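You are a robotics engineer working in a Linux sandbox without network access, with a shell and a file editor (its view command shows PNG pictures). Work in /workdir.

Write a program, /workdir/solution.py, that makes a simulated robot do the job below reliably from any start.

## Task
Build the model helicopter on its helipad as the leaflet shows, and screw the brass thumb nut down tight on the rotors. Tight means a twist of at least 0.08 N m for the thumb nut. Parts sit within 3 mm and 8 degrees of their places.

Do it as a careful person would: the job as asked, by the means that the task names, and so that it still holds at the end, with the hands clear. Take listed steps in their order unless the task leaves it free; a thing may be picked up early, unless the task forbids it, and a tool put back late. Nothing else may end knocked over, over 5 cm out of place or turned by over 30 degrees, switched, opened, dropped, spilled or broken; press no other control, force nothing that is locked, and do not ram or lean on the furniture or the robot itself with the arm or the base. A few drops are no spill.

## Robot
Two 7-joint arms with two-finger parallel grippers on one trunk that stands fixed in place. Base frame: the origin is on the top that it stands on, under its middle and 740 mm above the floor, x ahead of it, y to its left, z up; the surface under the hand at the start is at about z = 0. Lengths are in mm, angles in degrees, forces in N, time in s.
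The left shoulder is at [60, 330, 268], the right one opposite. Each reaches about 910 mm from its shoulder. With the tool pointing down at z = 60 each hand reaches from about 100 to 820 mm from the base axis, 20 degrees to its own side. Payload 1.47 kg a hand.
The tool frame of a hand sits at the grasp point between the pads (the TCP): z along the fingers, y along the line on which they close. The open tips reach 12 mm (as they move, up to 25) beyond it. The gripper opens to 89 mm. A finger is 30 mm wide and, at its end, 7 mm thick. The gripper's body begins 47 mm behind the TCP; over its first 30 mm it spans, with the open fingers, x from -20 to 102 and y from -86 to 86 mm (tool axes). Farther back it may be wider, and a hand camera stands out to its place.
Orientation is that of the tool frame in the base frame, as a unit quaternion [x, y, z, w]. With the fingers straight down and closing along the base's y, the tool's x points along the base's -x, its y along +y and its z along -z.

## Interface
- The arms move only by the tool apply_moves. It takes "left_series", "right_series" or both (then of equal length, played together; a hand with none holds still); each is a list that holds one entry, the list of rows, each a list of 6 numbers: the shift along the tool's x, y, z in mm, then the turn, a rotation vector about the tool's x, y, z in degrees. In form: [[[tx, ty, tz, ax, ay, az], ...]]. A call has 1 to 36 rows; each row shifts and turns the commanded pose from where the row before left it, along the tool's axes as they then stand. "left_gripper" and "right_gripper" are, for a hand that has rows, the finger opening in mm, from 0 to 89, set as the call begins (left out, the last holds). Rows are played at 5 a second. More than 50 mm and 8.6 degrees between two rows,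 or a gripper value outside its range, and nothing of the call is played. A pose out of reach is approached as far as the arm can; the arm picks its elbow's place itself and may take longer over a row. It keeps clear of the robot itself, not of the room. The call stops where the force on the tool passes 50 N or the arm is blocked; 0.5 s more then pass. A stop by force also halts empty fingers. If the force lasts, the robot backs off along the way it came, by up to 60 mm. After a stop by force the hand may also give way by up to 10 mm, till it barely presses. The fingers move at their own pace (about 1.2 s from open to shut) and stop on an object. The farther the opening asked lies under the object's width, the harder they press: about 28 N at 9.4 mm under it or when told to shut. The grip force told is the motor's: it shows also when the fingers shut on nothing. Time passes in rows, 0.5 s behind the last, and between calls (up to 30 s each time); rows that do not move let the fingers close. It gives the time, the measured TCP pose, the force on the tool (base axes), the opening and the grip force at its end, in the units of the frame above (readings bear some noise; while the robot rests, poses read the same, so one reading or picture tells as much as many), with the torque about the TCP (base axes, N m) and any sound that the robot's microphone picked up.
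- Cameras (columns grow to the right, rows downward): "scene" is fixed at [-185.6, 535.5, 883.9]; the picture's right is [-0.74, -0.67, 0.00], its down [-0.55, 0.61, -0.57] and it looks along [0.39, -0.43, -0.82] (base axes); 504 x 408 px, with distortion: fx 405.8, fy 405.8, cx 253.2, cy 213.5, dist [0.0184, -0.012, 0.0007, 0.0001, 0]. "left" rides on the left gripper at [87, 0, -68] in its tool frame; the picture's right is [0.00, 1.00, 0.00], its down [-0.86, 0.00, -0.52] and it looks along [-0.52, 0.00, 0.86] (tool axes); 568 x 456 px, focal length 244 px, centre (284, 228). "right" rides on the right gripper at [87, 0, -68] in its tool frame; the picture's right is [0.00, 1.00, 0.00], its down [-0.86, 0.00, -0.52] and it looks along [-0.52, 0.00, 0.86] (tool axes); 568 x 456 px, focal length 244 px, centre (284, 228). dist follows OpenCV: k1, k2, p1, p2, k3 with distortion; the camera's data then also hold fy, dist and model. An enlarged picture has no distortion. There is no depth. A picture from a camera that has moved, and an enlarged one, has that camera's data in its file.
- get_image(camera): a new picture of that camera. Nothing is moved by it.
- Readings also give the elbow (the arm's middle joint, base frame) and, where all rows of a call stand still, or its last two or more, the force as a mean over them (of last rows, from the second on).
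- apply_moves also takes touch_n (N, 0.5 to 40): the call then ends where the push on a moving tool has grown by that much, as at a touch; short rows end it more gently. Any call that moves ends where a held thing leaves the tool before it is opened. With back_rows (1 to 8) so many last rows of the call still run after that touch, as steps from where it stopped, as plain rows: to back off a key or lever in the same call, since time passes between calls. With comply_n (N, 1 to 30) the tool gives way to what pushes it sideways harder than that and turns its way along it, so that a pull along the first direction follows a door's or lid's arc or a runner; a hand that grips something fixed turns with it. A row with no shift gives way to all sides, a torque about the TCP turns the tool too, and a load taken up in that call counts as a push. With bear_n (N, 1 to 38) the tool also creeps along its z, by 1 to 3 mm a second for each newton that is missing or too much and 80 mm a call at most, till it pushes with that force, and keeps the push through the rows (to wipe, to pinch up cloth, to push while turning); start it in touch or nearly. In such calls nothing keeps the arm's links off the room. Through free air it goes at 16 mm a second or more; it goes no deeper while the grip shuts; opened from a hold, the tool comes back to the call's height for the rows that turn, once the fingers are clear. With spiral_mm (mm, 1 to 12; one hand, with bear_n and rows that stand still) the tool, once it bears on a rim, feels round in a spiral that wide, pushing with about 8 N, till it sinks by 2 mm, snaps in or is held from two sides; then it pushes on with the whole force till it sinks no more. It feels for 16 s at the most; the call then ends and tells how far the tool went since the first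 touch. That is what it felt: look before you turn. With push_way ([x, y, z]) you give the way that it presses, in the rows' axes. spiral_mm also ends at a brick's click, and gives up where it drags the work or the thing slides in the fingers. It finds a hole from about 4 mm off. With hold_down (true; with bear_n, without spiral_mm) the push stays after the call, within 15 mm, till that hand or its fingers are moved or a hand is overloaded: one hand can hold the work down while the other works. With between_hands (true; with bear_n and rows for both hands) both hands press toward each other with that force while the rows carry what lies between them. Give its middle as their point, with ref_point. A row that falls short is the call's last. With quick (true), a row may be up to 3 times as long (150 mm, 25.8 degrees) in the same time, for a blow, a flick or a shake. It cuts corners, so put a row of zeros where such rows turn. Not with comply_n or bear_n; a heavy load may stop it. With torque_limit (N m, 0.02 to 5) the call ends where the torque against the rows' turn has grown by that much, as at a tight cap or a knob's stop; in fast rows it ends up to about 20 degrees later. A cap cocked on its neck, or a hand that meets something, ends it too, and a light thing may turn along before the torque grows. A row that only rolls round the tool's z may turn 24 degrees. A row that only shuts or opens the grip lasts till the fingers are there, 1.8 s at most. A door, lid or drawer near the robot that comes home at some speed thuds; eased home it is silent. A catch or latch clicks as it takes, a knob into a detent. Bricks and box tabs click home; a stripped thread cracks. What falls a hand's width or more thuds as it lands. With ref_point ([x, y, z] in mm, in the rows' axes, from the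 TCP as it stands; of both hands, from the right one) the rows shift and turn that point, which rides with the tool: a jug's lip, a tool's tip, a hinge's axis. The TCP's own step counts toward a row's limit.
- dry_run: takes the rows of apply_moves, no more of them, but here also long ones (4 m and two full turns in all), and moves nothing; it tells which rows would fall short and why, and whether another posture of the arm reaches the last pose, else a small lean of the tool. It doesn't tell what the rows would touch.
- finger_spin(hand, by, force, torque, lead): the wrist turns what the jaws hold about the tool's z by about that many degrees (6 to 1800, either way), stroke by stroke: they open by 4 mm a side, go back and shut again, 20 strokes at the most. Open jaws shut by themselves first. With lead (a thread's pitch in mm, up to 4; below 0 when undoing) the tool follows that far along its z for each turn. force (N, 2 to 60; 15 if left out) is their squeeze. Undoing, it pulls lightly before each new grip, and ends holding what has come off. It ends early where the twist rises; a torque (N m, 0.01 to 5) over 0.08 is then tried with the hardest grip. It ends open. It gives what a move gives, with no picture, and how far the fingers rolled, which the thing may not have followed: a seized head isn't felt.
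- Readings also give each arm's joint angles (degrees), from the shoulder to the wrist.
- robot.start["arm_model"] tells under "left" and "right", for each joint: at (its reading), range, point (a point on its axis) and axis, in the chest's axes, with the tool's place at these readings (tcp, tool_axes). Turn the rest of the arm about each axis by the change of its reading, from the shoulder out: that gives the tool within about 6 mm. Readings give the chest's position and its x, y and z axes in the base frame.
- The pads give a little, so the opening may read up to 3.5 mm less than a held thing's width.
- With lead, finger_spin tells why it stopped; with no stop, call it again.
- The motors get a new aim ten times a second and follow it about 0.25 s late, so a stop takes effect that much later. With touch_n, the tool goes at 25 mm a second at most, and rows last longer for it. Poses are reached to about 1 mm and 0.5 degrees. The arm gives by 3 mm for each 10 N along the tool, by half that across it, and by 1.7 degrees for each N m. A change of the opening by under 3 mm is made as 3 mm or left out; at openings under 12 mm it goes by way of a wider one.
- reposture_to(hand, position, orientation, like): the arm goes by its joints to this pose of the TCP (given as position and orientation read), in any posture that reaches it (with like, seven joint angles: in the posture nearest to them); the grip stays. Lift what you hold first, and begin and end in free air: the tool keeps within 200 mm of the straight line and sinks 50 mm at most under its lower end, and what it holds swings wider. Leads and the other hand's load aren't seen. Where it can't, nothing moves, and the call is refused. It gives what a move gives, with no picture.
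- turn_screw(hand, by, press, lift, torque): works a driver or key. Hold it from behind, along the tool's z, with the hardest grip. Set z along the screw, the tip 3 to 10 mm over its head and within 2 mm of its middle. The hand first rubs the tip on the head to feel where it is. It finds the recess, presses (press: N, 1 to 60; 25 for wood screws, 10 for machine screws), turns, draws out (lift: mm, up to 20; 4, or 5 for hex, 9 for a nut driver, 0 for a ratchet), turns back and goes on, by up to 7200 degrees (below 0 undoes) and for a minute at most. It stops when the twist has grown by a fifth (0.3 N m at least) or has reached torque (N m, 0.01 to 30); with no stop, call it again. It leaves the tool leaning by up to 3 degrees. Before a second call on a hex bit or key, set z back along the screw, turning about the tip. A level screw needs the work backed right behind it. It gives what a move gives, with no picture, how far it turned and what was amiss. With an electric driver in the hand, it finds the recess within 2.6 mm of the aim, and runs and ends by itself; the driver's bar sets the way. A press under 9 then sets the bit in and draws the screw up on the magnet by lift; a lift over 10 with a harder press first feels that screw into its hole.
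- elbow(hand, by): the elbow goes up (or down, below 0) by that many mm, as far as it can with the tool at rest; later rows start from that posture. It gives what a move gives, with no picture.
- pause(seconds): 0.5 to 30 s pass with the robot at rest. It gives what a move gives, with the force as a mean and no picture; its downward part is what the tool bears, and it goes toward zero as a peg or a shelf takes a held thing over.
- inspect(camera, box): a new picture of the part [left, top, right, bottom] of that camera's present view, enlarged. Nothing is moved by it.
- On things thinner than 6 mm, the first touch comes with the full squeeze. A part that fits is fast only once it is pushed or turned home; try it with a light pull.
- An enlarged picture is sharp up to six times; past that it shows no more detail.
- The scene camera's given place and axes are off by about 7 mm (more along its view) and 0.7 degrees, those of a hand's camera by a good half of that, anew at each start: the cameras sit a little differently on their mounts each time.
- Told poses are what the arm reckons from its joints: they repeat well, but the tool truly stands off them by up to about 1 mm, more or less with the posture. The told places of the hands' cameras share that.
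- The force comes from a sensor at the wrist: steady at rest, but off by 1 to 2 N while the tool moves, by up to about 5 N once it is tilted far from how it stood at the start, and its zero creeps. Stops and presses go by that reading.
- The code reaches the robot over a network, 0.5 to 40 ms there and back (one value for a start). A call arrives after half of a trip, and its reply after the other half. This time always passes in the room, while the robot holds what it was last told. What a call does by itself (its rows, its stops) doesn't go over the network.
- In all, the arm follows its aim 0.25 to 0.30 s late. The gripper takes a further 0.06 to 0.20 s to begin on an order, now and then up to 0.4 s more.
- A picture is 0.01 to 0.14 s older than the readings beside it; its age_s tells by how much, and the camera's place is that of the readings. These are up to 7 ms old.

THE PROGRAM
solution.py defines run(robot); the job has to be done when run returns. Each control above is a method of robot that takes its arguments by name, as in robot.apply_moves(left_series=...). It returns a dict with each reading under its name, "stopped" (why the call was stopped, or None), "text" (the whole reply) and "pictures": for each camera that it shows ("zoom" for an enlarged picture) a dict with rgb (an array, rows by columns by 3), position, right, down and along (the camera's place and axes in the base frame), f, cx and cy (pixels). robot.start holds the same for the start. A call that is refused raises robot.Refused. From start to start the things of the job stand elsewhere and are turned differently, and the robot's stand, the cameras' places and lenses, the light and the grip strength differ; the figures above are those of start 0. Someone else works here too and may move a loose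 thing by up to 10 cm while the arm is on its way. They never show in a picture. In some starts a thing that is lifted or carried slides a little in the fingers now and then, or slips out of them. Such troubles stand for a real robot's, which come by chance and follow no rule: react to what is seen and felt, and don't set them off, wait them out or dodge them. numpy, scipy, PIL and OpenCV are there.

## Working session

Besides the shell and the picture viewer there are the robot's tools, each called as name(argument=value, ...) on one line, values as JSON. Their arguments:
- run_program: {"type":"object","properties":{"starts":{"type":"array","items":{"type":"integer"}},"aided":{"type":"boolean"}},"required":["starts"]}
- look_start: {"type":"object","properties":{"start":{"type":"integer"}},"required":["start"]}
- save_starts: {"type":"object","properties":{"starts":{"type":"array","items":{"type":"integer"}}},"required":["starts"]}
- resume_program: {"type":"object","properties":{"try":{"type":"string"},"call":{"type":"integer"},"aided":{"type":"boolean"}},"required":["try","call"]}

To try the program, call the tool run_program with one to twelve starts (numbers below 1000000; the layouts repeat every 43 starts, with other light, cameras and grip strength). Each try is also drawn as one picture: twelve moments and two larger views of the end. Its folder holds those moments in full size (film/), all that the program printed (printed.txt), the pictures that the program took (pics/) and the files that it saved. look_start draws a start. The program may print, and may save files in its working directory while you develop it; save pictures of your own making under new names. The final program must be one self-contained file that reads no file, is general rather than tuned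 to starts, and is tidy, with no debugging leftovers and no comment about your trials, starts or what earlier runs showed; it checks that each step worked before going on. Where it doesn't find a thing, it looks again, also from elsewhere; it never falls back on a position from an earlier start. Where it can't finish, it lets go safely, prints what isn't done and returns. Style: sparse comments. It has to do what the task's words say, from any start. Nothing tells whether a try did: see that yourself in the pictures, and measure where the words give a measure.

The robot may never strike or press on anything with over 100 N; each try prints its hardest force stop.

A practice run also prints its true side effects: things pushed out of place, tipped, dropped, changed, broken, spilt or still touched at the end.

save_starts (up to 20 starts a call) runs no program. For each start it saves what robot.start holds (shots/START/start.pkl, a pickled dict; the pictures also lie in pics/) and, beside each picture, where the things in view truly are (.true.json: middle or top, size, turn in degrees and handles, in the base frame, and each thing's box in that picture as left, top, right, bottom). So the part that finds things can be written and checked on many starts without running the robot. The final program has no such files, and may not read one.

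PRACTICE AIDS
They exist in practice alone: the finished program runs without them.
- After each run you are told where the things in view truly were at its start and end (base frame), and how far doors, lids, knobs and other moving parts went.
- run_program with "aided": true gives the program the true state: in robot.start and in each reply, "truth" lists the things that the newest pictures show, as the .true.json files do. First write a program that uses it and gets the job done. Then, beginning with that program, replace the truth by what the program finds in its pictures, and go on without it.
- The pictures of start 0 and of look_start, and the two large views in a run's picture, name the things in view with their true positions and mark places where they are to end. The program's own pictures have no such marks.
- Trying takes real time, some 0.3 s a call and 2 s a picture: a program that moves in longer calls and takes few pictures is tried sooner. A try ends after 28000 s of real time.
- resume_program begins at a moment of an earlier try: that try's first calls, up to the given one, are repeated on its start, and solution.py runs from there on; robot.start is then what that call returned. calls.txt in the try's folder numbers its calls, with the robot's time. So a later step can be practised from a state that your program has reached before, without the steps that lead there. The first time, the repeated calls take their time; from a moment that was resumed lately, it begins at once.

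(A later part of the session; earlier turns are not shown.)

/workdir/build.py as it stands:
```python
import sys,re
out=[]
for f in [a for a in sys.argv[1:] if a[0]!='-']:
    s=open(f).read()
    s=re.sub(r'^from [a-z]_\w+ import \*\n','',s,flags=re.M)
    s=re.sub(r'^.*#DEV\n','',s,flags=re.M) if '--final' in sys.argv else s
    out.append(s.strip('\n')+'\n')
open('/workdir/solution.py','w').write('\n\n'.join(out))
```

```bash
cd /workdir; ls runs | tail -8; cat mk.sh; cat tmp/probe_flip.py; wc -l src/*
```

```text
044_start53
044_start55
044_start63
044_start67
044_start80
045_start53
046_start10
046_start53
#!/bin/sh
cd /workdir
if [ "$1" = final ]; then python build.py src/[a-h]_*.py --final; else python build.py src/[a-g]_*.py dev/debug.py src/h_job.py; fi
python -m py_compile solution.py && rm -rf __pycache__
def run(robot):
    j = Job(robot)
    j.prepare("helipad")
    def truth(tag, arm):
        r = robot.get_image(camera=arm.side)
        ts = [t for t in r.get("truth") or [] if t["name"] == "rotor"]
        ts = sorted(ts, key=lambda t: np.linalg.norm(np.array(t["centre"]) - arm.tool[:3, 3]))[:1]
        say(tag, [(t["centre"], t["tilt"]) for t in ts], arm.tool[:3, 3].round(1), arm.width, arm.read("ft_force"))
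    def let_go(name, arm):
        say("believed", apply(arm.tool @ arm.load[1], (0, 0, 7)).round(1), angle((arm.tool @ arm.load[1])[:3, 2], Z), arm.readings["stopped"])
        truth("down", arm)
        j.put(name, arm.tool @ arm.load[1]); j.doubtful.add(name)
        arm.release(5); truth("open5", arm)
        for k in range(2):
            arm.move(arm.aim @ pose(-5 * Z), 2.5); truth("back", arm)
        arm.release(8); truth("open13", arm)
        arm.move(arm.aim @ pose(-10 * Z), 8); truth("back", arm)
        j.withdraw(arm); truth("gone", arm)
    j.let_go = let_go
    for name in ROTORS:
        j.locate(name)
        for _ in range(2):
            if j.things[name][1][2, 2] > 0.9: break
            p = j.plan(name, False); say("==", name, desc(j, name, p, False))
            j.pick(p); j.put_down(name, p.arm); j.locate(name)
   194 src/a_geom.py
   137 src/b_models.py
   150 src/c_vision.py
   215 src/d_arm.py
   148 src/e_room.py
   333 src/f_find.py
   244 src/g_plan.py
   665 src/h_job.py
    19 src/mont.py
  2105 total
```

```bash
cd /workdir; cat src/g_plan.py
```

```text
from f_find import *

# In the leaflet's order: each part's support, its seat on that, and how far the pins or the mast reach into it.
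STEPS = {"gear": ("helipad", (50, 0, 18), 17), "cabin": ("helipad", (53, 0, 33), 9), "boom": ("cabin", (-102, 0, 24), 9),
         "canopy": ("cabin", (47, 0, 16), 9), "cowl": ("cabin", (-7, 0, 42), 68), "fin": ("boom", (-54.5, 0, 15), 9),
         "rotor": ("cabin", (-3, 0, 58), 52), "spacer": ("cabin", (-3, 0, 72), 38),
         "second rotor": ("cabin", (-3, 0, 84), 26), "nut": ("cabin", (-3, 0, 104.4), 5.6)}

# A grip closes along an axis on a patch that is given by its middle and half sizes.
Grip = collections.namedtuple("Grip", "axis middle half width cost")
GRIPS = {"gear": [Grip(X, (0, 0, 11), (0, 9, 4), 54, 0), Grip(Y, (0, 0, 3.5), (12, 0, 1), 56, 20)]
         + [Grip(Y, (x, y, 3.5), (4, 0, 1), 6, 45) for x in (-37, 37) for y in (-25, 25)],
         "cabin": [Grip(Y, (18, 0, 31), (10, 0, 9), 44, 0), Grip(Y, (-24, 0, 31), (10, 0, 9), 44, 22),
                   Grip(X, (-3, 0, 38), (0, 12, 3), 64, 40)],
         "boom": [Grip(Y, (46, 0, 8), (10, 0, 5), 22, 0), Grip(Y, (10, 0, 8), (12, 0, 5), 21, 15),
                  Grip(Z, (8, 0, 7.5), (12, 8, 0), 15, 20), Grip(Z, (-27, 17, 11), (8, 6, 0), 3, 40),
                  Grip(Z, (-27, -17, 11), (8, 6, 0), 3, 40)],
         "canopy": [Grip(Y, (0, 0, 7), (12, 0, 4), 41.5, 0), Grip(X, (0, 0, 7), (0, 8, 4), 34, 0)],
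         "fin": [Grip(Y, (3, 0, 7), (11, 0, 4), 14, 0), Grip(Y, (-3, 0, 25), (7, 0, 6), 6, 15),
                 Grip(rot(Y, -10.3) @ X, (2, 0, 10), (0, 3, 7), 29.7, 25), Grip(Z, (-7, 0, 16.5), (4, 3, 0), 33, 45)],
         "cowl": [Grip(Y, (0, 0, 10), (12, 0, 5), 34, 0), Grip(X, (0, 0, 10), (0, 9, 5), 52, 8)],
         "rotor": [Grip(Y, (0, 0, 8), (0, 0, 5), 22, 0), Grip(Z, (0, 0, 7), (7, 7, 0), 14, 10),
                   Grip(Z, (31, 0, 9.5), (10, 5, 0), 3, 30), Grip(Z, (-31, 0, 9.5), (10, 5, 0), 3, 30)],
         "spacer": [Grip(rot(Z, a) @ Y, (0, 0, 7), (0, 0, 4), 16, 0) for a in range(0, 180, 15)],
         "nut": [Grip(rot(Z, a) @ Y, (0, 0, 8.5), (0, 0, 3.5), 25.5, 0) for a in range(0, 180, 15)]}

# pick is the tool's pose in the room, tool its pose on the part once the jaws are shut.
Hold = collections.namedtuple("Hold", "cost grip pick tool")
Plan = collections.namedtuple("Plan", "cost name for_seat arm hold opening goal", defaults=[None] * 6)


@functools.lru_cache(maxsize=None)
def hand_corners(width):
    """The outermost points of the hand while it lets go of something."""
    pts = np.vstack([hand_shape(width + more).points for more in (0, 6)])
    return pts[ConvexHull(pts).vertices]


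def by_pose(method):
    """Remembers a planner's answers for poses that are much the same."""
    def remembered(self, key, T, *more):
        entry = method, key, *np.round(T[:3, :3] * 40).flat, *np.round(T[:3, 3] / 15)
        if entry not in self.memory:
            self.memory[entry] = method(self, key, T, *more)
        return self.memory[entry]
    return remembered


class Planner(Bench):
    """Chooses the arm and the hold for a part, and where to set it down if it can't go straight on."""

    def __init__(self, robot):
        super().__init__(robot)
        self.memory, self.spots, self.setbacks = {}, [], []

    def seat(self, name):
        support, place, _ = STEPS[name]
        return self.things[support][1] @ pose(place)

    def hindrances(self, name):
        return self.standing(name, "board") + self.plinths + [TRUNK]

    def holds(self, name, for_seat):
        """The ways in which the jaws can close on the part as it lies with their tips clear of the ground."""
        T, found = self.things[name][1], []
        tips = np.array([(side, 0, depth) for side in (0, -4, 4, -8, 8, -11, 11) for depth in np.arange(-3, 12, 0.75)])
        for grip in (grip for grip in GRIPS[kind_of(name)] if grip.cost <= 40 or not for_seat):
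            patch = np.unique(list(itertools.product(*np.linspace(-1, 1, 5) * np.array(grip.half)[:, None])), axis=0)
            corners = tips[:, None] + [(x, y * (grip.width / 2 + t), 0) for x in range(-15, 16, 5) for y in (-1, 1)
                                       for t in (0, 7)]
            down = X if grip.axis[2] > 0.9 else unit(grip.axis * grip.axis[2] - Z)
            for y, turn, roll in itertools.product((grip.axis, -grip.axis), range(0, 360, 10), (0, -12, 12)):
                z = rot(y, turn) @ down
                if (T[:3, :3] @ z)[2] > -0.5 or for_seat and z[2] > -0.8:
                    continue
                R = np.c_[np.cross(y, z), y, z]
                taken = T[:3, :3] @ R @ rot(X, roll)
                world = apply(T, grip.middle) + corners @ taken.T
                fits = np.min(world[..., 2] - self.ground(world, -2), 1) > 1.3
                if for_seat:
                    fits &= np.min(grip.middle[2] + corners @ R[2], 1) > 1.5
                across = (patch @ R)[None] - tips[:, None]
                cover = np.mean((np.abs(across[..., 0]) < 13) & (across[..., 2] < -0.4), 1)
                cost = grip.cost + 60 * (1 - cover) + np.abs(tips[:, 0]) + 0.3 * tips[:, 2] + 3 * abs(roll)
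                cost += 0.012 * angle(taken[:, 2], -Z) ** 2 + 0.35 * angle(taken[:, 1] * (1, 1, 0), taken[:, 1])
                cost += 0.5 * angle(z, -Z) * for_seat
                cost += 200 * np.maximum(0, 0.35 - cover)
                cost[~fits | (cover < (0.35 if for_seat else 0.15))] = np.inf
                cheapest = cost.reshape(7, -1).argmin(1) + np.arange(7) * len(tips) // 7
                for k in {k - min(k % 20, higher) for k in cheapest for higher in (0, 4, 10, 14)[:4 - for_seat]}:
                    if np.isfinite(cost[k]):
                        tcp = tips[k] - Z * fingertip(grip.width)
                        found.append(Hold(cost[k], grip, pose(apply(T, grip.middle) + taken @ tcp, taken),
                                          pose(grip.middle + R @ tcp, R)))
        return sorted(found, key=lambda hold: hold.cost)

    def hover(self, T, way, least, load=None):
        """The pose back along a way from T at which the hand is high enough to travel."""
        lowest = apply(T, hand_shape(20).points)[:, 2].min()
        if load:
            lowest = min(lowest, apply(T @ load[1], load[0].points)[:, 2].min())
        return shifted(T, way * least + Z * max(0, self.floor + 4 - lowest - way[2] * least))

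    @by_pose
    def effort(self, arm, T, top):
        """How awkward it is for an arm to come down from the top pose to T; infinite if it can't."""
        q = self.posture(arm, T)
        if q is None or self.posture(arm, top, q) is None:
            return np.inf
        leeway = np.minimum(q - arm.range[:, 0], arm.range[:, 1] - q)
        spare = self.arm_gaps(arm, q, self.other(arm).rest).min()
        far = np.linalg.norm((T[:3, 3] - arm.base)[:2])
        failed = [inv(T) @ other for by, other in self.setbacks if by is arm]
        cost = 70 * sum(np.linalg.norm(rotvec(D)) < 20 and np.linalg.norm(D[:3, 3]) < 30 for D in failed)
        return cost + 30 * (q[5] < 0) + np.sum(np.maximum(0, 22 - leeway)) + 0.6 * max(0, 40 - spare) + abs(far - 380) / 30

    def opening_for(self, name, hold, top):
        """The cost of the tightness round a part, and how wide to open for it."""
        part, others, width = [self.things[name]], self.hindrances(name), round(hold.grip.width)
        solid, best = part + [TABLE, self.things["board"]], (np.inf, None)
        way = [hold.pick @ pose(-Z * back) for back in (0, 12, 30, 50)] + [top]
        if gap(hand_shape(width + 4), part[0][1] @ hold.tool, part, 2) < 1:
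            return best
        if any(gap(hand_shape(width), shifted(hold.pick, Z * up), others, 2) < 1.5 for up in (0, 35, 70, 105)):
            return best
        for more in (16, 10, 6):
            hand, spare = hand_shape(width + more), 12
            if 1.5 * (16 - more) >= best[0] or gap(hand_shape(width + more, "finger"), hold.pick, solid, 4) < 3.5:
                continue
            for T in way:
                spare = gap(hand, T, others, spare)
                if spare < 1.5 or gap(hand, T, solid, 2) < 1:
                    break
            else:
                best = min(best, (0.3 * (12 - spare) ** 2 + 1.5 * (16 - more), width + more))
        return best

    def seating_gap(self, name, T, width):
        """The cost of the tightness round the hand when it sets a part on its seat; infinite if it doesn't fit."""
        others = self.obstacles(name)
        spare = gap(hand_shape(round(width) + 9, "finger"), T, others, 12)
        if spare < 2 or min(gap(hand_shape(round(width) + more), T, others, 2) for more in (0, 9)) < 0.8:
            return np.inf
        return 1.5 * (12 - spare) + 20 * max(0, 4.5 - spare)

    def seating(self, name, arm, hold):
        """The cheapest of the seat's equal poses for this arm and hold, with its cost."""
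        seat, options = self.seat(name), [(np.inf, 0, None)]
        for S in likenesses(kind_of(name)):
            T = seat @ S @ hold.tool
            cost = self.effort(arm, T, shifted(T, seat[:3, 2] * (STEPS[name][2] + 60)))
            if name == "nut" and np.isfinite(cost):
                cost += sum(min(40, self.effort(arm, R, R)) for R in (T @ pose(R=rot(Z, by)) for by in (-60, 60))) / 2
            options.append((cost, len(options), S))
        best = np.inf, None
        for cost, _, S in sorted(options):
            if cost < best[0]:
                cost += self.seating_gap(name, seat @ S @ hold.tool, hold.grip.width)
                best = min(best, (cost, S), key=lambda option: option[0])
        return best

    def reach(self, poses, opening, without):
        """The handiest arm and pose, out of some poses, for an open hand that comes from above."""
        self.memory, options = {}, []
        for T in poses:
            spare = gap(hand_shape(round(opening)), T, self.obstacles(*without), 12)
            options += [(self.effort(arm, T, shifted(T, Z * 70)) - spare, len(options) + i, arm, T)
                        for i, arm in enumerate(self.arms) if spare > 2]
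        if not options or np.isinf(min(options)[0]):
            raise Trouble(f"no hand can get to the {without[0]}")
        return min(options)[2:]

    def free_spots(self, name, count=4):
        """Open places on the board, in easy reach."""
        B, shape = self.things["board"][1], SHAPES[kind_of(name)]
        spots = apply(B, [(x, y, 8) for x in range(-90, 101, 20) for y in range(-330, 331, 20)])
        room = np.min([s.distance(apply(inv(T), spots + 8 * Z)) for s, T in self.standing(name, "board")], 0)
        room = np.minimum(room, np.linalg.norm(spots - apply(B, (95, 257, 8)), axis=1) - 35)
        merit = np.minimum(room, 90 + shape.radius / 3) - 0.12 * np.abs(spots[:, 1]) - 0.2 * np.abs(spots[:, 0] - 350)
        for _ in range(count):
            spot = spots[merit.argmax()]
            merit[np.linalg.norm(spots - spot, axis=1) < 90] = -np.inf
            yield spot

    def releases(self, name, tool, width):
        """The costs of letting a held part go in each attitude, and the heights at which to do it."""
        balance = Balance(kind_of(name))
        up, centre = balance.ups @ tool[:3, :3], apply(inv(tool), balance.centre)
        lean = np.degrees(np.arccos(np.clip(-up[:, 2], -1, 1)))
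        drop = np.maximum(0, 1.5 - np.min(apply(tool, hand_corners(round(width))) @ balance.ups.T, 0) - balance.depth)
        cost = 0.008 * (lean ** 2 + balance.fall ** 2) + 0.3 * balance.fall + 4 * drop + 4 * np.maximum(0, 13 - balance.margin)
        cost += 1.5 * balance.tilt + 60 * (balance.tilt > 10)
        # A part that leans on the lower finger rides out on it or tips over its end, unless the board bears most of it.
        over = (centre[1] * np.sign(up[:, 1]) + width / 2) / np.maximum(np.abs(up[:, 1]), 0.01)
        beyond = centre[2] - over * up[:, 2] - fingertip(width)
        probes = SHAPES[kind_of(name)].probes
        gripped = probes[np.linalg.norm(probes - apply(tool, Z * fingertip(width)), axis=1) < 25]
        air = np.min(gripped @ balance.ups.T, 0) + balance.depth + drop
        cost += np.minimum(12 * np.maximum(0, 6 - beyond) + 15 * air, 120) * (over > 0) * (np.abs(up[:, 1]) > 0.3)
        return np.where((lean < 76) & (drop < 20), cost, np.inf), balance.depth + drop

    def setting_down(self, name, arm, tool, width):
        """The cheapest pose on the board in which this arm can let the part go, with its cost."""
        shape, others, best = SHAPES[kind_of(name)], self.hindrances(name), (np.inf, None)
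        costs, heights = self.releases(name, tool, width)
        for k in np.argsort(costs)[:2]:
            cost, P = costs[k], pose(Z * heights[k], swing(Balance(kind_of(name)).ups[k], Z))
            ahead = (P @ tool)[:3, 0] + 2 * (P @ tool)[:3, 2]
            P = pose(R=rot(Z, -np.degrees(np.arctan2(ahead[1], ahead[0])))) @ P
            for (rank, spot), yaw in itertools.product(enumerate(self.spots), range(0, 360, 30)):
                goal = pose(spot, rot(Z, yaw)) @ P
                T = goal @ tool
                total = cost + 4 * rank
                if total < best[0]:
                    total += self.effort(arm, T, self.hover(T, -T[:3, 2], 30))
                if total < best[0] and self.clearance(shape, goal, -15) > -0.5 and gap(shape, goal, others, 30) > 25:
                    spare = min(gap(hand_shape(round(width) + 10), T @ pose(-Z * back), others, 20) for back in (0, 30))
                    if spare > 10 and total + 20 - spare < best[0]:
                        best = total + 20 - spare, goal
        return best

    def plan(self, name, for_seat):
        """The best way to take a part to its seat, or else to a free place; its cost is infinite if there is none."""
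        self.memory, self.spots = {}, list(self.free_spots(name))
        holds = self.holds(name, for_seat)
        ahead = [0 if for_seat else self.releases(name, hold.tool, hold.grip.width)[0].min() for hold in holds]
        best, complete = Plan(np.inf), 0
        for least, hold in sorted(zip(ahead, holds), key=lambda pair: pair[0] + pair[1].cost):
            if least + hold.cost + 8 >= best.cost or complete > 40:
                break
            top = self.hover(hold.pick, -hold.pick[:3, 2], 50)
            efforts = {arm: self.effort(arm, hold.pick, top) for arm in self.arms}
            if least + hold.cost + min(efforts.values()) >= best.cost:
                continue
            tightness, opening = self.opening_for(name, hold, top)
            for arm, effort in efforts.items():
                cost = hold.cost + tightness + effort
                if least + cost < best.cost:
                    more, goal = (self.seating(name, arm, hold) if for_seat else
                                  self.setting_down(name, arm, hold.tool, hold.grip.width))
                    complete += goal is not None
                    if cost + more < best.cost:
                        best = Plan(cost + more, name, for_seat, arm, hold, opening, goal)
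        return best
```

```bash
cd /workdir; cat src/h_job.py | sed -n 1,340p
```

```text
from g_plan import *

RIGID = ("helipad", "gear", "cabin", "canopy", "cowl")
SURVEYS = ((320, 170, 0), (270, 280, 50), (330, 90, -45))
CALIBRATION = (((180,), (0,)), ((45, 90), (30,)), ((270, 315), (30,)), ((135, 225), (-15,)))
# Shifts along and across the hand that are tried when a part doesn't start on its pins.
PROBES = ((0, 0), (0, 0), (1.5, 0), (-1.5, 0), (0, 1.3), (0, -1.3), (3, 0), (-3, 0))
# Shifts and turns that are tried when it catches on its way down.
NUDGES = ((0, 0, 0), (0, 0, 0), (0.9, 0, 0), (-0.9, 0, 0), (0, 0.8, 0), (0, -0.8, 0), (0, 0, 3), (0, 0, -3))
# These parts sit close by a wall of the cabin, and come down this far from their seats till they are past its top.
STANDOFF = {"boom": -4, "canopy": 4}
# These parts' seats overhang, so that a firm push would tip what they sit on.
OVERHANGING = ("canopy", "fin")
ROTORS = ("rotor", "second rotor")
TWIST, PITCH, NUT_HOME = 0.12, 1.0, 98


def on_helipad(name):
    return np.zeros(3) if name == "helipad" else on_helipad(STEPS[name][0]) + STEPS[name][1]


@functools.lru_cache(maxsize=None)
def assembly(names):
    return joined([(SHAPES[name], on_helipad(name)) for name in names])


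def hand_axes(T):
    """Level axes along and across the jaws, and the upright."""
    y = unit(T[:3, 1] * (1, 1, 0))
    return np.c_[np.cross(y, Z), y, Z]


def turned(T, pivot, R):
    return pose(pivot - R @ pivot, R) @ T


class Job(Planner):
    """Builds the helicopter step by step."""

    def __init__(self, robot):
        super().__init__(robot)
        self.built, self.doubtful, self.shifted, self.surveys, self.anchor = ["helipad"], set(), set(), 0, None
        self.handled, self.troubled, self.tight = "gear", False, False

    def points(self, name):
        shape, T = self.things[name]
        return apply(T, shape.points)

    def put(self, name, T):
        self.things[name] = SHAPES[kind_of(name)], T

    def survey(self):
        """Takes panoramas of the table, from other places each time."""
        x, y, yaw = SURVEYS[self.surveys % len(SURVEYS)]
        self.panoramas, self.surveys = [], self.surveys + 1
        for arm in self.arms:
            side = np.sign(arm.base[1])
            for T in (sighting(np.array([x, side * y, 0]), 470, side * yaw * share, 15) for share in (1, 0.5, 0)):
                q = self.posture(arm, T)
                if q is not None and self.hand_gap(T, 89, None) > 15:
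                    self.go(arm, T, q)
                    arm.grip(89)
                    self.panoramas.append(arm.panorama())
                    break

    def search(self):
        """Finds the loose parts in the panoramas."""
        loose = [name for name in STEPS if name not in self.built]
        self.find_parts(loose, min(2 + self.surveys, 8))
        self.doubtful = {name for name in loose if self.merits.get(name, 0) < 0.95 or kind_of(name) == "rotor"}

    def find_helipad(self):
        aboard = {name: self.things.pop(name) for name in self.built[1:]}
        fits = self.spot("helipad", self.panoramas, self.on_table, False)
        self.things.update(aboard)
        if not fits or fits[0].merit < 0.4:
            raise Trouble("the helipad isn't in sight")
        self.move_helipad(fits[0].pose)
        self.anchor = fits[0].pose

    def move_helipad(self, T):
        for name in self.built[1:]:
            self.put(name, T @ inv(self.things["helipad"][1]) @ self.things[name][1])
        self.put("helipad", T)

    def prepare(self, name):
        """Finds everything and works out how the cameras sit."""
        self.things.setdefault("leaflet", (SHAPES["leaflet"], pose((435, 0, 0))))  # keeps the hands off the far side
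        self.survey()
        self.find_room()
        self.find_helipad()
        for arm in self.arms[::-1]:
            views = []
            for yaws, leans in CALIBRATION:
                with contextlib.suppress(Trouble):
                    views.append(self.observe(self.points("helipad"), "helipad", (), [arm], leans, yaws))
            while len(views) < len(CALIBRATION):
                views.append(self.observe(self.points("helipad"), "helipad", views, [arm]))
            self.calibrate(arm, views)
        for view in self.panoramas:
            view.camera = view.told @ min(self.arms, key=lambda arm: abs(arm.base[1] - view.eye[1])).mount
        self.play, self.anchor = 0.5, self.things["helipad"][1]
        self.find_room()
        self.search()
        say({k: round(float(v), 2) for k, v in self.merits.items()}, self.anchor[:3, 3], self.anchor[2, :3] * 57.3)  #DEV
        return True

    def close_views(self, pts, name):
        views = [self.observe(pts, name)]
        with contextlib.suppress(Trouble):
            views.append(self.observe(pts, name, views))
        return views

    def examine(self, name, guess):
        """The fits of a part near a guess, from close by."""
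        self.things.pop(name, None)
        views = self.close_views(apply(guess, SHAPES[kind_of(name)].points), name)
        fits = self.measure(name, views, guess)
        note(self, "examine %.2f" % (fits[0].merit if fits else 0), name, (fits or [None])[0], views)  #DEV
        return fits

    def likely_places(self, name):
        """Where a part was last known to be, then where new surveys suggest it."""
        if name in self.things:
            yield self.things[name][1]
        for _ in SURVEYS:
            self.survey()
            self.search()
            note(self, "survey", name, (self.last[name] or [None])[0], self.panoramas)  #DEV
            leads = [self.things[name][1]] if name in self.things else []
            for T in self.leads[name]:
                if all(np.linalg.norm((T - other)[:3, 3]) > 40 for other in leads):
                    leads.append(T)
            yield from leads[:3]

    def locate(self, name):
        """Makes sure of where a part lies."""
        if name in self.things and name not in self.doubtful and self.things[name][1][2, 2] > 0.9999:
            return
        fits = []
        for guess in self.likely_places(name):
            with contextlib.suppress(Trouble):
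                fits = ranked(fits + self.examine(name, guess))
            if fits and fits[0].merit > 0.9:
                break
        if not fits or fits[0].merit < 0.7:
            raise Trouble(f"the {name} is nowhere to be seen")
        self.put(name, fits[0].pose)
        self.doubtful.discard(name)

    def follow(self, name, arm):
        """Corrects a part's place by a look from where the hand is."""
        shape, T = self.things[name]
        view, others = arm.look(self.points(name)), self.standing(name, "board")
        fit = ranked(judged(shape, Fit(shape, T, [view], reaches, (4, 4, 0.02, 0.02, 0.02, 5), others=others), [view], others)
                     for reaches in ((6, 4, 2.5, 1.5, 1), (3, 2, 1.5, 1)))[0]
        note(self, "follow", name, fit, [view], T)  #DEV
        if fit.seen > 10:
            if fit.merit < 0.6:
                raise Trouble(f"the {name} isn't where it was")
            self.put(name, fit.pose @ pose(R=rot(Z, -rotvec(inv(T) @ fit.pose)[2] * (name in ROUND))))

    def guarded(self, arm, T, step=10):
        """Moves to a pose, ready to stop at a touch; returns what the arm falls short by."""
        stopped = arm.move(T, step, touch_n=5)
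        error = T[:3, 3] - arm.tool[:3, 3]
        if stopped or np.linalg.norm(error) > 3.5:
            raise Trouble(f"the {arm.side} hand was held up: {stopped or 'out of reach'}")
        return error

    @contextlib.contextmanager
    def attempting(self, arm, T):
        """Makes the planner shy of a pose at which something goes wrong."""
        try:
            yield
        except Trouble:
            self.setbacks.append((arm, T))
            raise

    def approach(self, arm, T, top):
        """Travels to the top pose in a posture from which the arm can go on down to T."""
        low = self.posture(arm, T)
        q = self.posture(arm, top) if low is None else self.posture(arm, top, low)
        try:
            if q is None:
                raise NoWay(f"the {arm.side} arm has no posture for that")
            self.go(arm, top, q)
            if arm.falls_short([shifted(T, (top - T)[:3, 3] / 2), T]):
                raise NoWay(f"the {arm.side} arm can't get down there")
        except NoWay:
            self.setbacks += [(arm, T)] * 3
            raise

    def pick(self, plan):
        name, arm, hold, shape = plan.name, plan.arm, plan.hold, self.things[plan.name][0]
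        self.handled = name
        on_part = inv(self.things[name][1]) @ hold.pick
        self.approach(arm, hold.pick, self.hover(hold.pick, -hold.pick[:3, 2], 50))
        arm.grip(plan.opening)
        in_hand = apply(inv(on_part), shape.probes)
        between = in_hand[np.all(np.abs(in_hand[:, :2]) < (22, plan.opening / 2 + 14), 1)]
        with self.attempting(arm, hold.pick):
            self.follow(name, arm)
            for back in (50, np.clip(fingertip(plan.opening) - between[:, 2].min() + 5, 10, 30)):
                self.guarded(arm, self.things[name][1] @ on_part @ pose(-back * Z))
            self.follow(name, arm)
            T = self.things[name][1] @ on_part
            arm.move(shifted(T, self.guarded(arm, T @ pose(-6 * Z))), 3, touch_n=3)
            off = apply(inv(T), arm.tool[:3, 3])
            if abs(off[2]) > 3:
                raise Trouble(f"the fingers don't get round the {name}")
            arm.grip(max(0, hold.grip.width - 14))
            say("grip", name, off.round(1), arm.width, hold.grip.width)  #DEV
            if not -min(5.5, 0.7 * hold.grip.width) < arm.width - hold.grip.width < 3:
                raise Trouble(f"the {name} isn't in the fingers as meant")
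        arm.load, arm.span = (shape, pose(-off * (1, 0, 1)) @ inv(hold.tool)), arm.width
        del self.things[name]
        fit = self.held_fit(arm, self.held_view(arm), arm.tool @ arm.load[1], (2, 0.7, 0.25, 1, 0.7, 4), (4, 3, 2, 1.2, 0.8))
        note(self, "gripped", name, fit, [fit.edges[0].view], arm.tool @ arm.load[1], arm)  #DEV
        arm.load = shape, inv(arm.tool) @ fit.pose
        self.rise(name, arm)

    def rise(self, name, arm):
        """Lifts a part straight up till it is clear of everything."""
        heights = [self.hover(arm.aim, Z, 5, arm.load)]
        heights += [shifted(heights[0], Z * more) for more in range(10, 130, 10)]
        T = next((T for T in heights if gap(arm.load[0], T @ arm.load[1], self.standing(), 8) >= 8), heights[0])
        if arm.move(T, 15) or not arm.holding:
            raise Trouble(f"the {name} didn't come up with the hand")

    def held_view(self, arm):
        pts = apply(arm.load[1], arm.load[0].probes)
        return arm.look(apply(arm.tool, pts[np.linalg.norm(pts - 20 * Z, axis=1) < 55]), 12)

    def held_fit(self, arm, view, guess, spread, reaches):
        shape, grasp = arm.load[0], apply(inv(arm.load[1]), 20 * Z)
        others = self.standing("board")
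        fit = judged(shape, Fit(shape, guess, [view], reaches, spread, hand_axes(arm.tool), others, pivot=grasp), [view], others)
        if shape in (SHAPES[kind] for kind in ROUND):
            fit.pose = fit.pose @ pose(R=rot(Z, -rotvec(inv(guess) @ fit.pose)[2]))
        return fit

    def check_hold(self, name, arm):
        """Looks how the part sits in the fingers, in which it may have slid."""
        if not arm.holding:
            raise Trouble(f"the {name} has slipped out")
        view, T, axes = self.held_view(arm), arm.tool @ arm.load[1], hand_axes(arm.tool)
        fit = same = self.held_fit(arm, view, T, (1, 0.5, 0.1, 0.3, 0.3, 1), (1.5, 1, 0.8))
        for along, down, turn in ((0, 0, 0), (0, 4, 0), (0, 9, 0), (4, 2, 0), (-4, 2, 0), (0, 2, 12), (0, 2, -12)):
            guess = shifted(turned(T, apply(arm.tool, 20 * Z), rot(axes[:, 1], turn)), axes @ (along, 0, -down))
            other = self.held_fit(arm, view, guess, (4, 0.7, 4, 1, 8, 2), (4, 3, 2, 1.2, 0.8, 0.8))
            if other.support > max(fit.support, same.support + 0.07):
                fit = other
        note(self, "held" if fit is same else "SLID %.2f" % same.support, name, fit, [view], T, arm)  #DEV
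        if fit.support < 0.5:
            raise Trouble(f"the {name} isn't seen in the fingers as it should be")
        arm.load = arm.load[0], inv(arm.tool) @ fit.pose

    def model_view(self, name, arm):
        ring = self.seat(name)[:3, 3] + np.array([X, -X, Y, -Y]) * 100
        view = arm.look(np.vstack([ring + Z * STEPS[name][2], ring * (1, 1, 0) + 26 * Z]), 0)
        if arm.load:
            view.blockers.append((arm.load[0], arm.tool @ arm.load[1]))
        return view

    def fit_helipad(self, name, views):
        """Corrects the model's place, as the last of the views has it."""
        def bettered(guesses, spread):
            other = max((Fit(shape, guess, views[-1:], (5, 3, 2, 1.5, 1, 0.8), spread, **options) for guess in guesses),
                        key=lambda other: other.support)
            if other.support <= sum(fit.supports[-1:]) + max(0.03, 12 / (other.seen + 1)):
                return fit
            say("rocked" if spread[3] > 1 else "pushed", "%.2f" % (other.support - sum(fit.supports[-1:])), apply(other.pose, pivot) - apply(fit.pose, pivot), rotvec(other.pose @ inv(fit.pose)).round(1))  #DEV
            self.anchor = other.pose
            del views[:-1]
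            return other

        rigid = tuple(part for part in self.built if part in RIGID)
        shape, T, pivot = assembly(rigid), self.things["helipad"][1], on_helipad(name) * (1, 1, 0)
        level = turned(T, apply(T, pivot), swing(T[:3, 2], self.anchor[:3, 2]))
        level = shifted(level, Z * (apply(self.anchor, pivot) - apply(T, pivot))[2])
        options = dict(others=self.standing("board", *rigid), pivot=pivot)
        sliding, ways = (5, 5, 0.6, 0.25, 0.25, 3), (0 * X, X, -X, Y, -Y)
        fit = Fit(shape, level, views, (2.5, 1.5, 1, 0.8), sliding, **options)
        # It may have been pushed, or have rocked on the board's edge.
        fit = bettered([shifted(level, 5 * way) for way in ways], sliding)
        fit = bettered([turned(fit.pose, apply(fit.pose, pivot), rot(way, 2)) for way in ways], (5, 5, 3, 3, 3, 3))
        note(self, "pad", shape, fit, views[-1:], T)  #DEV
        if fit.supports[-1:] < [0.35]:
            self.doubtful.add("helipad")
            raise Trouble("the helipad has moved")
        self.move_helipad(shifted(fit.pose, -fit.offsets[-1]))
        if STEPS[name][0] == "boom":
            shape, T = self.things["boom"]
            fit = Fit(shape, T, views[-1:], (4, 2.5, 1.5, 1, 0.8), (0.4, 0.4, 0.1, 0.3, 0.3, 3),
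                      others=self.standing("board", "boom"), pivot=np.array([50, 0, 0]))
            note(self, "boom", "boom", fit, views[-1:], T)  #DEV
            if fit.support < 0.45 and fit.seen > 30:
                self.doubtful.add("boom")
                raise Trouble("the boom isn't where it was")
            self.put("boom", fit.pose)

    def lower(self, name, arm, goal):
        """Feels its way down to a goal from just over the pins; tells whether the part went home."""
        def height():
            return (arm.tool - goal)[:3, 3] @ seat[:3, 2]

        seat, depth = self.seat(name), STEPS[name][2]
        beyond, push = (1.5, 4) if name in OVERHANGING else (5, 6)
        for along, across, turn in NUDGES:
            T = shifted(turned(goal, seat[:3, 3], rot(seat[:3, 2], turn)), hand_axes(goal) @ (along, across, 0))
            if along or across or turn:
                arm.move(shifted(T, seat[:3, 2] * (height() + 1)), 2)
            arm.move(shifted(T, seat[:3, 2] * -beyond), 3, touch_n=push)
            say("  lower %.1f" % height(), arm.read("ft_force"), (arm.tool - goal)[:2, 3].round(1), (arm.readings["stopped"] or "no stop")[:16])  #DEV
            if arm.holding and 10.5 < height() < depth - 2.5:  # caught on the mast's shoulder
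                arm.feel(-seat[:3, 2])
                say("  feel %.1f" % height(), (arm.tool - goal)[:2, 3].round(1), arm.readings["stopped"])  #DEV
            if not arm.holding:
                raise Trouble(f"the {name} has slipped out")
            if height() < 1.8:
                return True
            if height() > depth - 2.5:
                break
        arm.move(shifted(goal, seat[:3, 2] * (depth + 4)), 5)
        return False

    def mount(self, name, arm, symmetry):
        """Sets the held part on its pins or on the mast, and lets go."""
        def goal(height=0, standoff=0):
            return self.seat(name) @ pose((standoff, 0, height)) @ symmetry @ inv(arm.load[1])

        def look():
            self.check_hold(name, arm)
            views.append(self.model_view(name, arm))
            self.fit_helipad(name, views)

        depth, standoff, views = STEPS[name][2], STANDOFF.get(name, 0), []
        self.approach(arm, goal(), self.hover(goal(0, standoff), self.seat(name)[:3, 2], depth + 50, arm.load))
        look()
```

```bash
cd /workdir; cat src/h_job.py | sed -n 341,700p
```

```text
        with self.attempting(arm, goal()):
            for attempt, (along, across) in enumerate(PROBES):
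                if attempt < 2:
                    self.guarded(arm, goal(depth + 8, standoff))
                    look()
                probe = hand_axes(arm.tool) @ (along, across, 0)
                T = shifted(goal(depth + 3), probe)
                stopped = arm.move(T, 10, touch_n=4)
                error = (T - arm.tool)[:3, 3] * (1, 1, 0)
                say(" try", attempt, error.round(1), stopped and stopped[:60])  #DEV
                if not arm.holding:
                    raise Trouble(f"the {name} has slipped out")
                if stopped or np.linalg.norm(error) > 3.5:
                    arm.move(goal(depth + 8, standoff), 5)
                elif self.lower(name, arm, shifted(goal(), probe + error / 2)):
                    self.put(name, self.seat(name))
                    arm.release(10)
                    return
            raise Trouble(f"the {name} doesn't go on")

    def withdraw(self, arm):
        """Draws the open hand back along its fingers, then up."""
        arm.move(arm.aim @ pose(-35 * Z), 8)
        arm.move(self.hover(arm.aim, Z, 35), 20)

    def put_down(self, name, arm):
        """Sets the held part on a free place of the board."""
        self.memory, self.spots = {}, list(self.free_spots(name))
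        _, place = self.setting_down(name, arm, inv(arm.load[1]), arm.width)
        if place is None:
            raise Trouble(f"no place to set the {name} down")
        T = place @ inv(arm.load[1])
        self.approach(arm, T, self.hover(T, Z, 30, arm.load))
        with self.attempting(arm, T):
            self.guarded(arm, shifted(T, Z * 25))
        arm.move(shifted(T, -Z * 5), 3, touch_n=3)
        arm.move(shifted(arm.aim, Z * 0.7))
        self.let_go(name, arm)

    def let_go(self, name, arm):
        """Opens the fingers little by little, so that a leaning part eases down."""
        self.put(name, arm.tool @ arm.load[1])
        self.doubtful.add(name)
        arm.release(5)
        arm.move(arm.aim @ pose(-10 * Z), 2.5)
        arm.release(8)
        self.withdraw(arm)

    def seat_views(self, name):
        return self.close_views(apply(self.seat(name), SHAPES[kind_of(name)].points), name)

    def sits(self, name, views):
        """Whether the views show the part down on its seat; its place is noted also where it has stuck higher up."""
        def fitted(height, yaw):
            fit = Fit(shape, seat @ pose(Z * height, rot(Z, yaw)), views, (3, 2, 1.2, 0.8), (0.3, 0.3, 0.5, 0.7, 0.7, 4),
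                      others=others, pivot=np.zeros(3))
            fit.off = inv(seat) @ fit.pose
            return judged(shape, fit, views, others, 0.06 * (fit.off[2, 3] < 2.5))

        self.fit_helipad(name, views)
        shape, seat, others = SHAPES[kind_of(name)], self.seat(name), self.standing(name, "board")
        yaws = range(-88, 92, 4) if kind_of(name) == "rotor" else (0,)
        yaw = max(yaws, key=lambda yaw: fitted(0, yaw).merit)
        heights = (0,) if name in self.built else np.arange(0, STEPS[name][2] + 1, 4.5)
        fit = ranked(fitted(height, yaw) for height in heights)[0]
        note(self, "sits %.2f" % fit.merit, name, fit, views, seat)  #DEV
        if fit.merit < 0.87:
            return False
        down = np.linalg.norm(fit.off[:3, 3]) < 2.5 and angle(fit.off[:3, 2], Z) < 5
        yaw = rotvec(fit.off)[2] * (name not in ROUND)
        self.put(name, seat @ pose(R=rot(Z, yaw)) if down else fit.pose)
        return down and abs(yaw) < (15 if kind_of(name) == "rotor" else 5)

    def best_plan(self, name):
        """The plan that leads to the seat or, if that is awkward, to a better place to take the part from."""
        direct = self.plan(name, True)
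        if direct.cost < (150 if name in self.shifted else 75):
            return direct
        aside, lying = self.plan(name, False), self.things[name][1]
        self.put(name, pose(self.spots[0]))
        afterwards = self.plan(name, True)
        self.put(name, lying)
        return aside if aside.cost + max(40, afterwards.cost + 10) < direct.cost else direct

    def choose(self, name):
        """The plan for a part, or first for a loose one that is in its way."""
        plan = self.best_plan(name)
        loose = [other for other in STEPS if other in self.things and other not in (name, *self.built)]
        for room, other in sorted((gap(*self.things[name], [self.things[other]], 45), other) for other in loose):
            if plan.cost > 100 and room < 45:
                thing = self.things.pop(other)
                eased = self.best_plan(name)
                self.things[other] = thing
                say("crowded by", other, round(room), plan.cost, eased.cost)  #DEV
                if eased.cost + 40 <= plan.cost:
                    self.locate(other)
                    clearing = self.plan(other, False)
                    if clearing.cost < plan.cost:
                        return clearing
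        if np.isinf(plan.cost):
            del self.things[name]
            raise Trouble(f"no way to take hold of the {name}")
        return plan

    def add(self, name):
        """Has one go at a part; tells whether it is on."""
        if name == "fin" and "boom" in self.doubtful:
            self.confirm("boom")
        if name in self.doubtful:
            near = name not in self.things or np.linalg.norm((self.things[name][1] - self.seat(name))[:2, 3]) < 90
            if near and self.sits(name, self.seat_views(name)):
                return True
        self.locate(name)
        off = inv(self.seat(name)) @ self.things[name][1]
        if name == "nut" and np.linalg.norm(off[:3, 3]) < 12 and angle(off[:3, 2], Z) < 15:  # the thread has it already
            self.put(name, self.seat(name))
            return True
        plan = self.choose(name)
        say("==", plan.name, desc(self, plan.name, plan, plan.for_seat), self.arms[0].readings["clock"])  #DEV
        self.pick(plan)
        if not plan.for_seat:
            self.put_down(plan.name, plan.arm)
            self.shifted.add(plan.name)
            return False
        self.mount(name, plan.arm, plan.goal)
        self.doubtful.add(name)
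        self.withdraw(plan.arm)
        return self.sits(name, [self.model_view(name, plan.arm)])

    def install(self, name):
        self.persist(self.add, name, 20)
        self.built.append(name)

    def confirm(self, name):
        """Makes sure that a part is still on, and puts it back unless the rotors are in the way."""
        if not self.sits(name, self.seat_views(name)):
            if name != "fin" and ROTORS[0] in self.built:
                self.put(name, self.seat(name))
                raise Trouble(f"the {name} isn't seen on its seat")
            self.built.remove(name)
            self.doubtful.add(name)
            self.install(name)
        self.doubtful.discard(name)
        return True

    def come_down(self, name, poses, opening, *without):
        """Brings an open hand down round a part of the model, to one of some poses on the helipad."""
        arm, T = self.reach([self.things["helipad"][1] @ T for T in poses], opening, (name, *without))
        on_pad = inv(self.things["helipad"][1]) @ T
        self.approach(arm, T, shifted(T, Z * 70))
        arm.grip(opening)
        self.fit_helipad(name, [self.model_view(name, arm)])
        with self.attempting(arm, T):
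            T = self.things["helipad"][1] @ on_pad
            self.guarded(arm, shifted(T, self.guarded(arm, shifted(T, Z * 40))), 4)
        return arm

    def pinch(self, name, spots, width, opening, *without):
        """Lines parts up with the helipad by closing the jaws to their width, with the tips at one of some spots."""
        poses = [pose(on_helipad(name) + spot + Z * fingertip(width), rot(Z, yaw) @ DOWN) for spot in spots for yaw in (0, 180)]
        arm = self.come_down(name, poses, opening, *without)
        arm.grip(width + 1.2)
        arm.release(10)
        self.withdraw(arm)

    def align_tail(self, name):
        """Takes up the boom's play on its pins; tells whether the tail is straight."""
        self.confirm(name)
        aside = (inv(self.things["helipad"][1]) @ self.things[name][1])[1, 3]
        say("tail %.1f" % aside)  #DEV
        if abs(aside) < 1.4:
            return True
        self.pinch(name, [(3, -0.9 * np.sign(aside), 2)], 14, 32)
        return False

    def skew(self, views):
        """How far, in degrees, the rotors stand turned from the fuselage at the most."""
        for name in ROTORS:
            self.sits(name, views)
        say("skew", [round(rotvec(inv(self.seat(name)) @ self.things[name][1])[2], 1) for name in ROTORS])  #DEV
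        return max(abs(rotvec(inv(self.seat(name)) @ self.things[name][1])[2]) for name in ROTORS)

    def align_rotors(self, name):
        """Turns the rotors along the fuselage; tells whether they are."""
        skew = self.skew(self.seat_views(name))
        if skew < 2.5:
            return True
        self.pinch(ROTORS[0], [(-60, 0, 1), (60, 0, 1)], 12.8, min(80, 26 + 2.7 * skew), ROTORS[1])
        return False

    def over_nut(self):
        top = (inv(self.things["helipad"][1]) @ self.things["nut"][1])[:3, 3] + Z * (4.5 + fingertip(26))
        return self.come_down("nut", [pose(top, rot(Z, yaw) @ DOWN) for yaw in range(0, 360, 30)], 40)

    def spin(self, arm, by):
        """Turns the nut and keeps track of its height; returns why the turning ended early, or None."""
        reply = arm.call("finger_spin", hand=arm.side, by=by, lead=np.sign(by) * PITCH, torque=TWIST if by > 0 else 4 * TWIST)
        arm.aim = arm.tool
        say({k: v for k, v in reply.items() if k[:4] not in ("left", "righ", "text", "ches", "trut", "pict")}, (inv(self.seat("nut")) @ arm.tool)[:3, 3].round(1))  #DEV
        sunk = np.sign(by) * abs(reply["fingers rolled"]) / 360 * PITCH
        self.put("nut", self.things["nut"][1] @ pose(-Z * min(sunk, self.nut_gap())))
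        return reply["stopped"]

    def nut_gap(self):
        return (inv(self.things["cabin"][1]) @ self.things["nut"][1])[2, 3] - NUT_HOME

    def fasten(self, name):
        """Runs the nut down the mast; tells whether it is tight, on rotors that are straight."""
        if name in self.doubtful:
            self.measure_nut(self.seat_views(name))
        arm, stopped = self.over_nut(), None
        for _ in range(5):
            stopped = self.spin(arm, 720)
            if stopped:
                break
            T = self.things[name][1]
            self.guarded(arm, pose(apply(T, Z * (4.5 + fingertip(26))), swing(arm.tool[:3, 2], -T[:3, 2]) @ arm.tool[:3, :3]), 3)
        self.withdraw(arm)
        views = self.seat_views(ROTORS[1])
        skew = self.skew(views)
        self.measure_nut(views)
        if stopped and "torque asked" not in stopped:
            raise Trouble(f"the nut was held up: {stopped}")
        if stopped and (self.nut_gap() > 2 or skew > 6):
            arm = self.over_nut()
            self.spin(arm, -120)
            self.withdraw(arm)
            self.persist(self.align_rotors, ROTORS[1], 4)
            return False
        return bool(stopped)

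    def measure_nut(self, views):
        self.fit_helipad("nut", views)
        shape, seat, others = SHAPES["nut"], self.seat("nut"), self.standing("nut", "board")
        fit = ranked(judged(shape, Fit(shape, seat @ pose(-Z * sunk), views, (2.5, 1.5, 1, 0.8), (0.5, 0.5, 2, 0.5, 0.5, 0.1),
                                       others=others), views, others) for sunk in (0, 3.2, 6.4))[0]
        note(self, "nut %.2f" % fit.merit, "nut", fit, views, seat)  #DEV
        if fit.merit < 0.7:
            raise Trouble("the nut isn't seen on the mast")
        self.put("nut", seat @ pose(Z * (inv(seat) @ fit.pose)[2, 3]))
        self.doubtful.discard("nut")

    def recover(self):
        """Brings the hands back to free air, empty."""
        name = self.handled
        self.doubtful.add(name)
        self.arms[0].call("pause", seconds=0.5)
        for arm in self.arms:
            arm.aim = arm.tool
            if arm.holding:
                self.rise(name, arm)
                self.put_down(name, arm)
            elif arm.load:
                below = (arm.tool @ arm.load[1])[:3, 3]
                self.put(name, pose((*below[:2], self.ground(below)), (arm.tool @ arm.load[1])[:3, :3]))
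                arm.load = None
            if self.hover(arm.aim, Z, 0)[2, 3] > arm.aim[2, 3] + 5 or self.hand_gap(arm.tool, arm.width, None) < 10:
                arm.release(8)
                self.withdraw(arm)
        if "helipad" in self.doubtful and self.play < 1:
            self.survey()
            self.find_helipad()
            self.search()
            self.doubtful.add(name)

    def persist(self, step, name, goes):
        """Repeats a step till it has worked."""
        self.setbacks = []
        for _ in range(goes):
            try:
                if self.troubled:
                    self.recover()
                    self.doubtful.add(name)
                self.troubled = False
                if step(name):
                    self.doubtful.discard(name)
                    return
            except Trouble as trouble:
                print(f"{str(trouble)[:110]}; trying again")
                say("!!", trouble)  #DEV
                self.troubled = True
        raise Trouble(f"the {name} could not be got right")

    def leave(self):
        """Sets down what is still held and takes the arms out of the way."""
        with contextlib.suppress(Trouble):
            self.recover()
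        for arm in self.arms:
            with contextlib.suppress(Trouble):
                if arm.holding:
                    arm.move(shifted(arm.tool, -Z * arm.tool[2, 3]), 5, touch_n=3)
                    self.let_go(self.handled, arm)
                self.retire(arm)

    def build(self):
        if restore(self): return self.go_on()  #DEV
        self.persist(self.prepare, "helipad", 4)
        checkpoint(self); self.go_on()  #DEV
    def go_on(self):  #DEV
        for name in STEPS:
            if name in self.built: continue  #DEV
            self.install(name)
            if name == "cabin":
                self.floor = 62
            if name == "fin":
                self.persist(self.confirm, "canopy", 3)
            checkpoint(self)  #DEV
        with contextlib.suppress(Trouble):  # fasten looks at the rotors again
            self.persist(self.align_rotors, ROTORS[1], 5)
        self.persist(self.fasten, "nut", 6)
        self.tight = True
        self.persist(self.align_tail, "fin", 5)
        self.persist(self.confirm, "canopy", 3)


def run(robot):
    job = Job(robot)
    try:
        job.build()
        print("The helicopter is built and its nut is tight.")
    except Trouble as trouble:
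        missing = ", ".join(name for name in STEPS if name not in job.built) or "none"
        print(f"Not finished: {trouble}. Parts not on: {missing}. The nut is {'tight' if job.tight else 'not tight'}.")
    job.leave()
    report(job)  #DEV
```

```bash
cd /workdir; ./mk.sh && cat tmp/probe_flip.py >> solution.py
```

```text
(no output)
```

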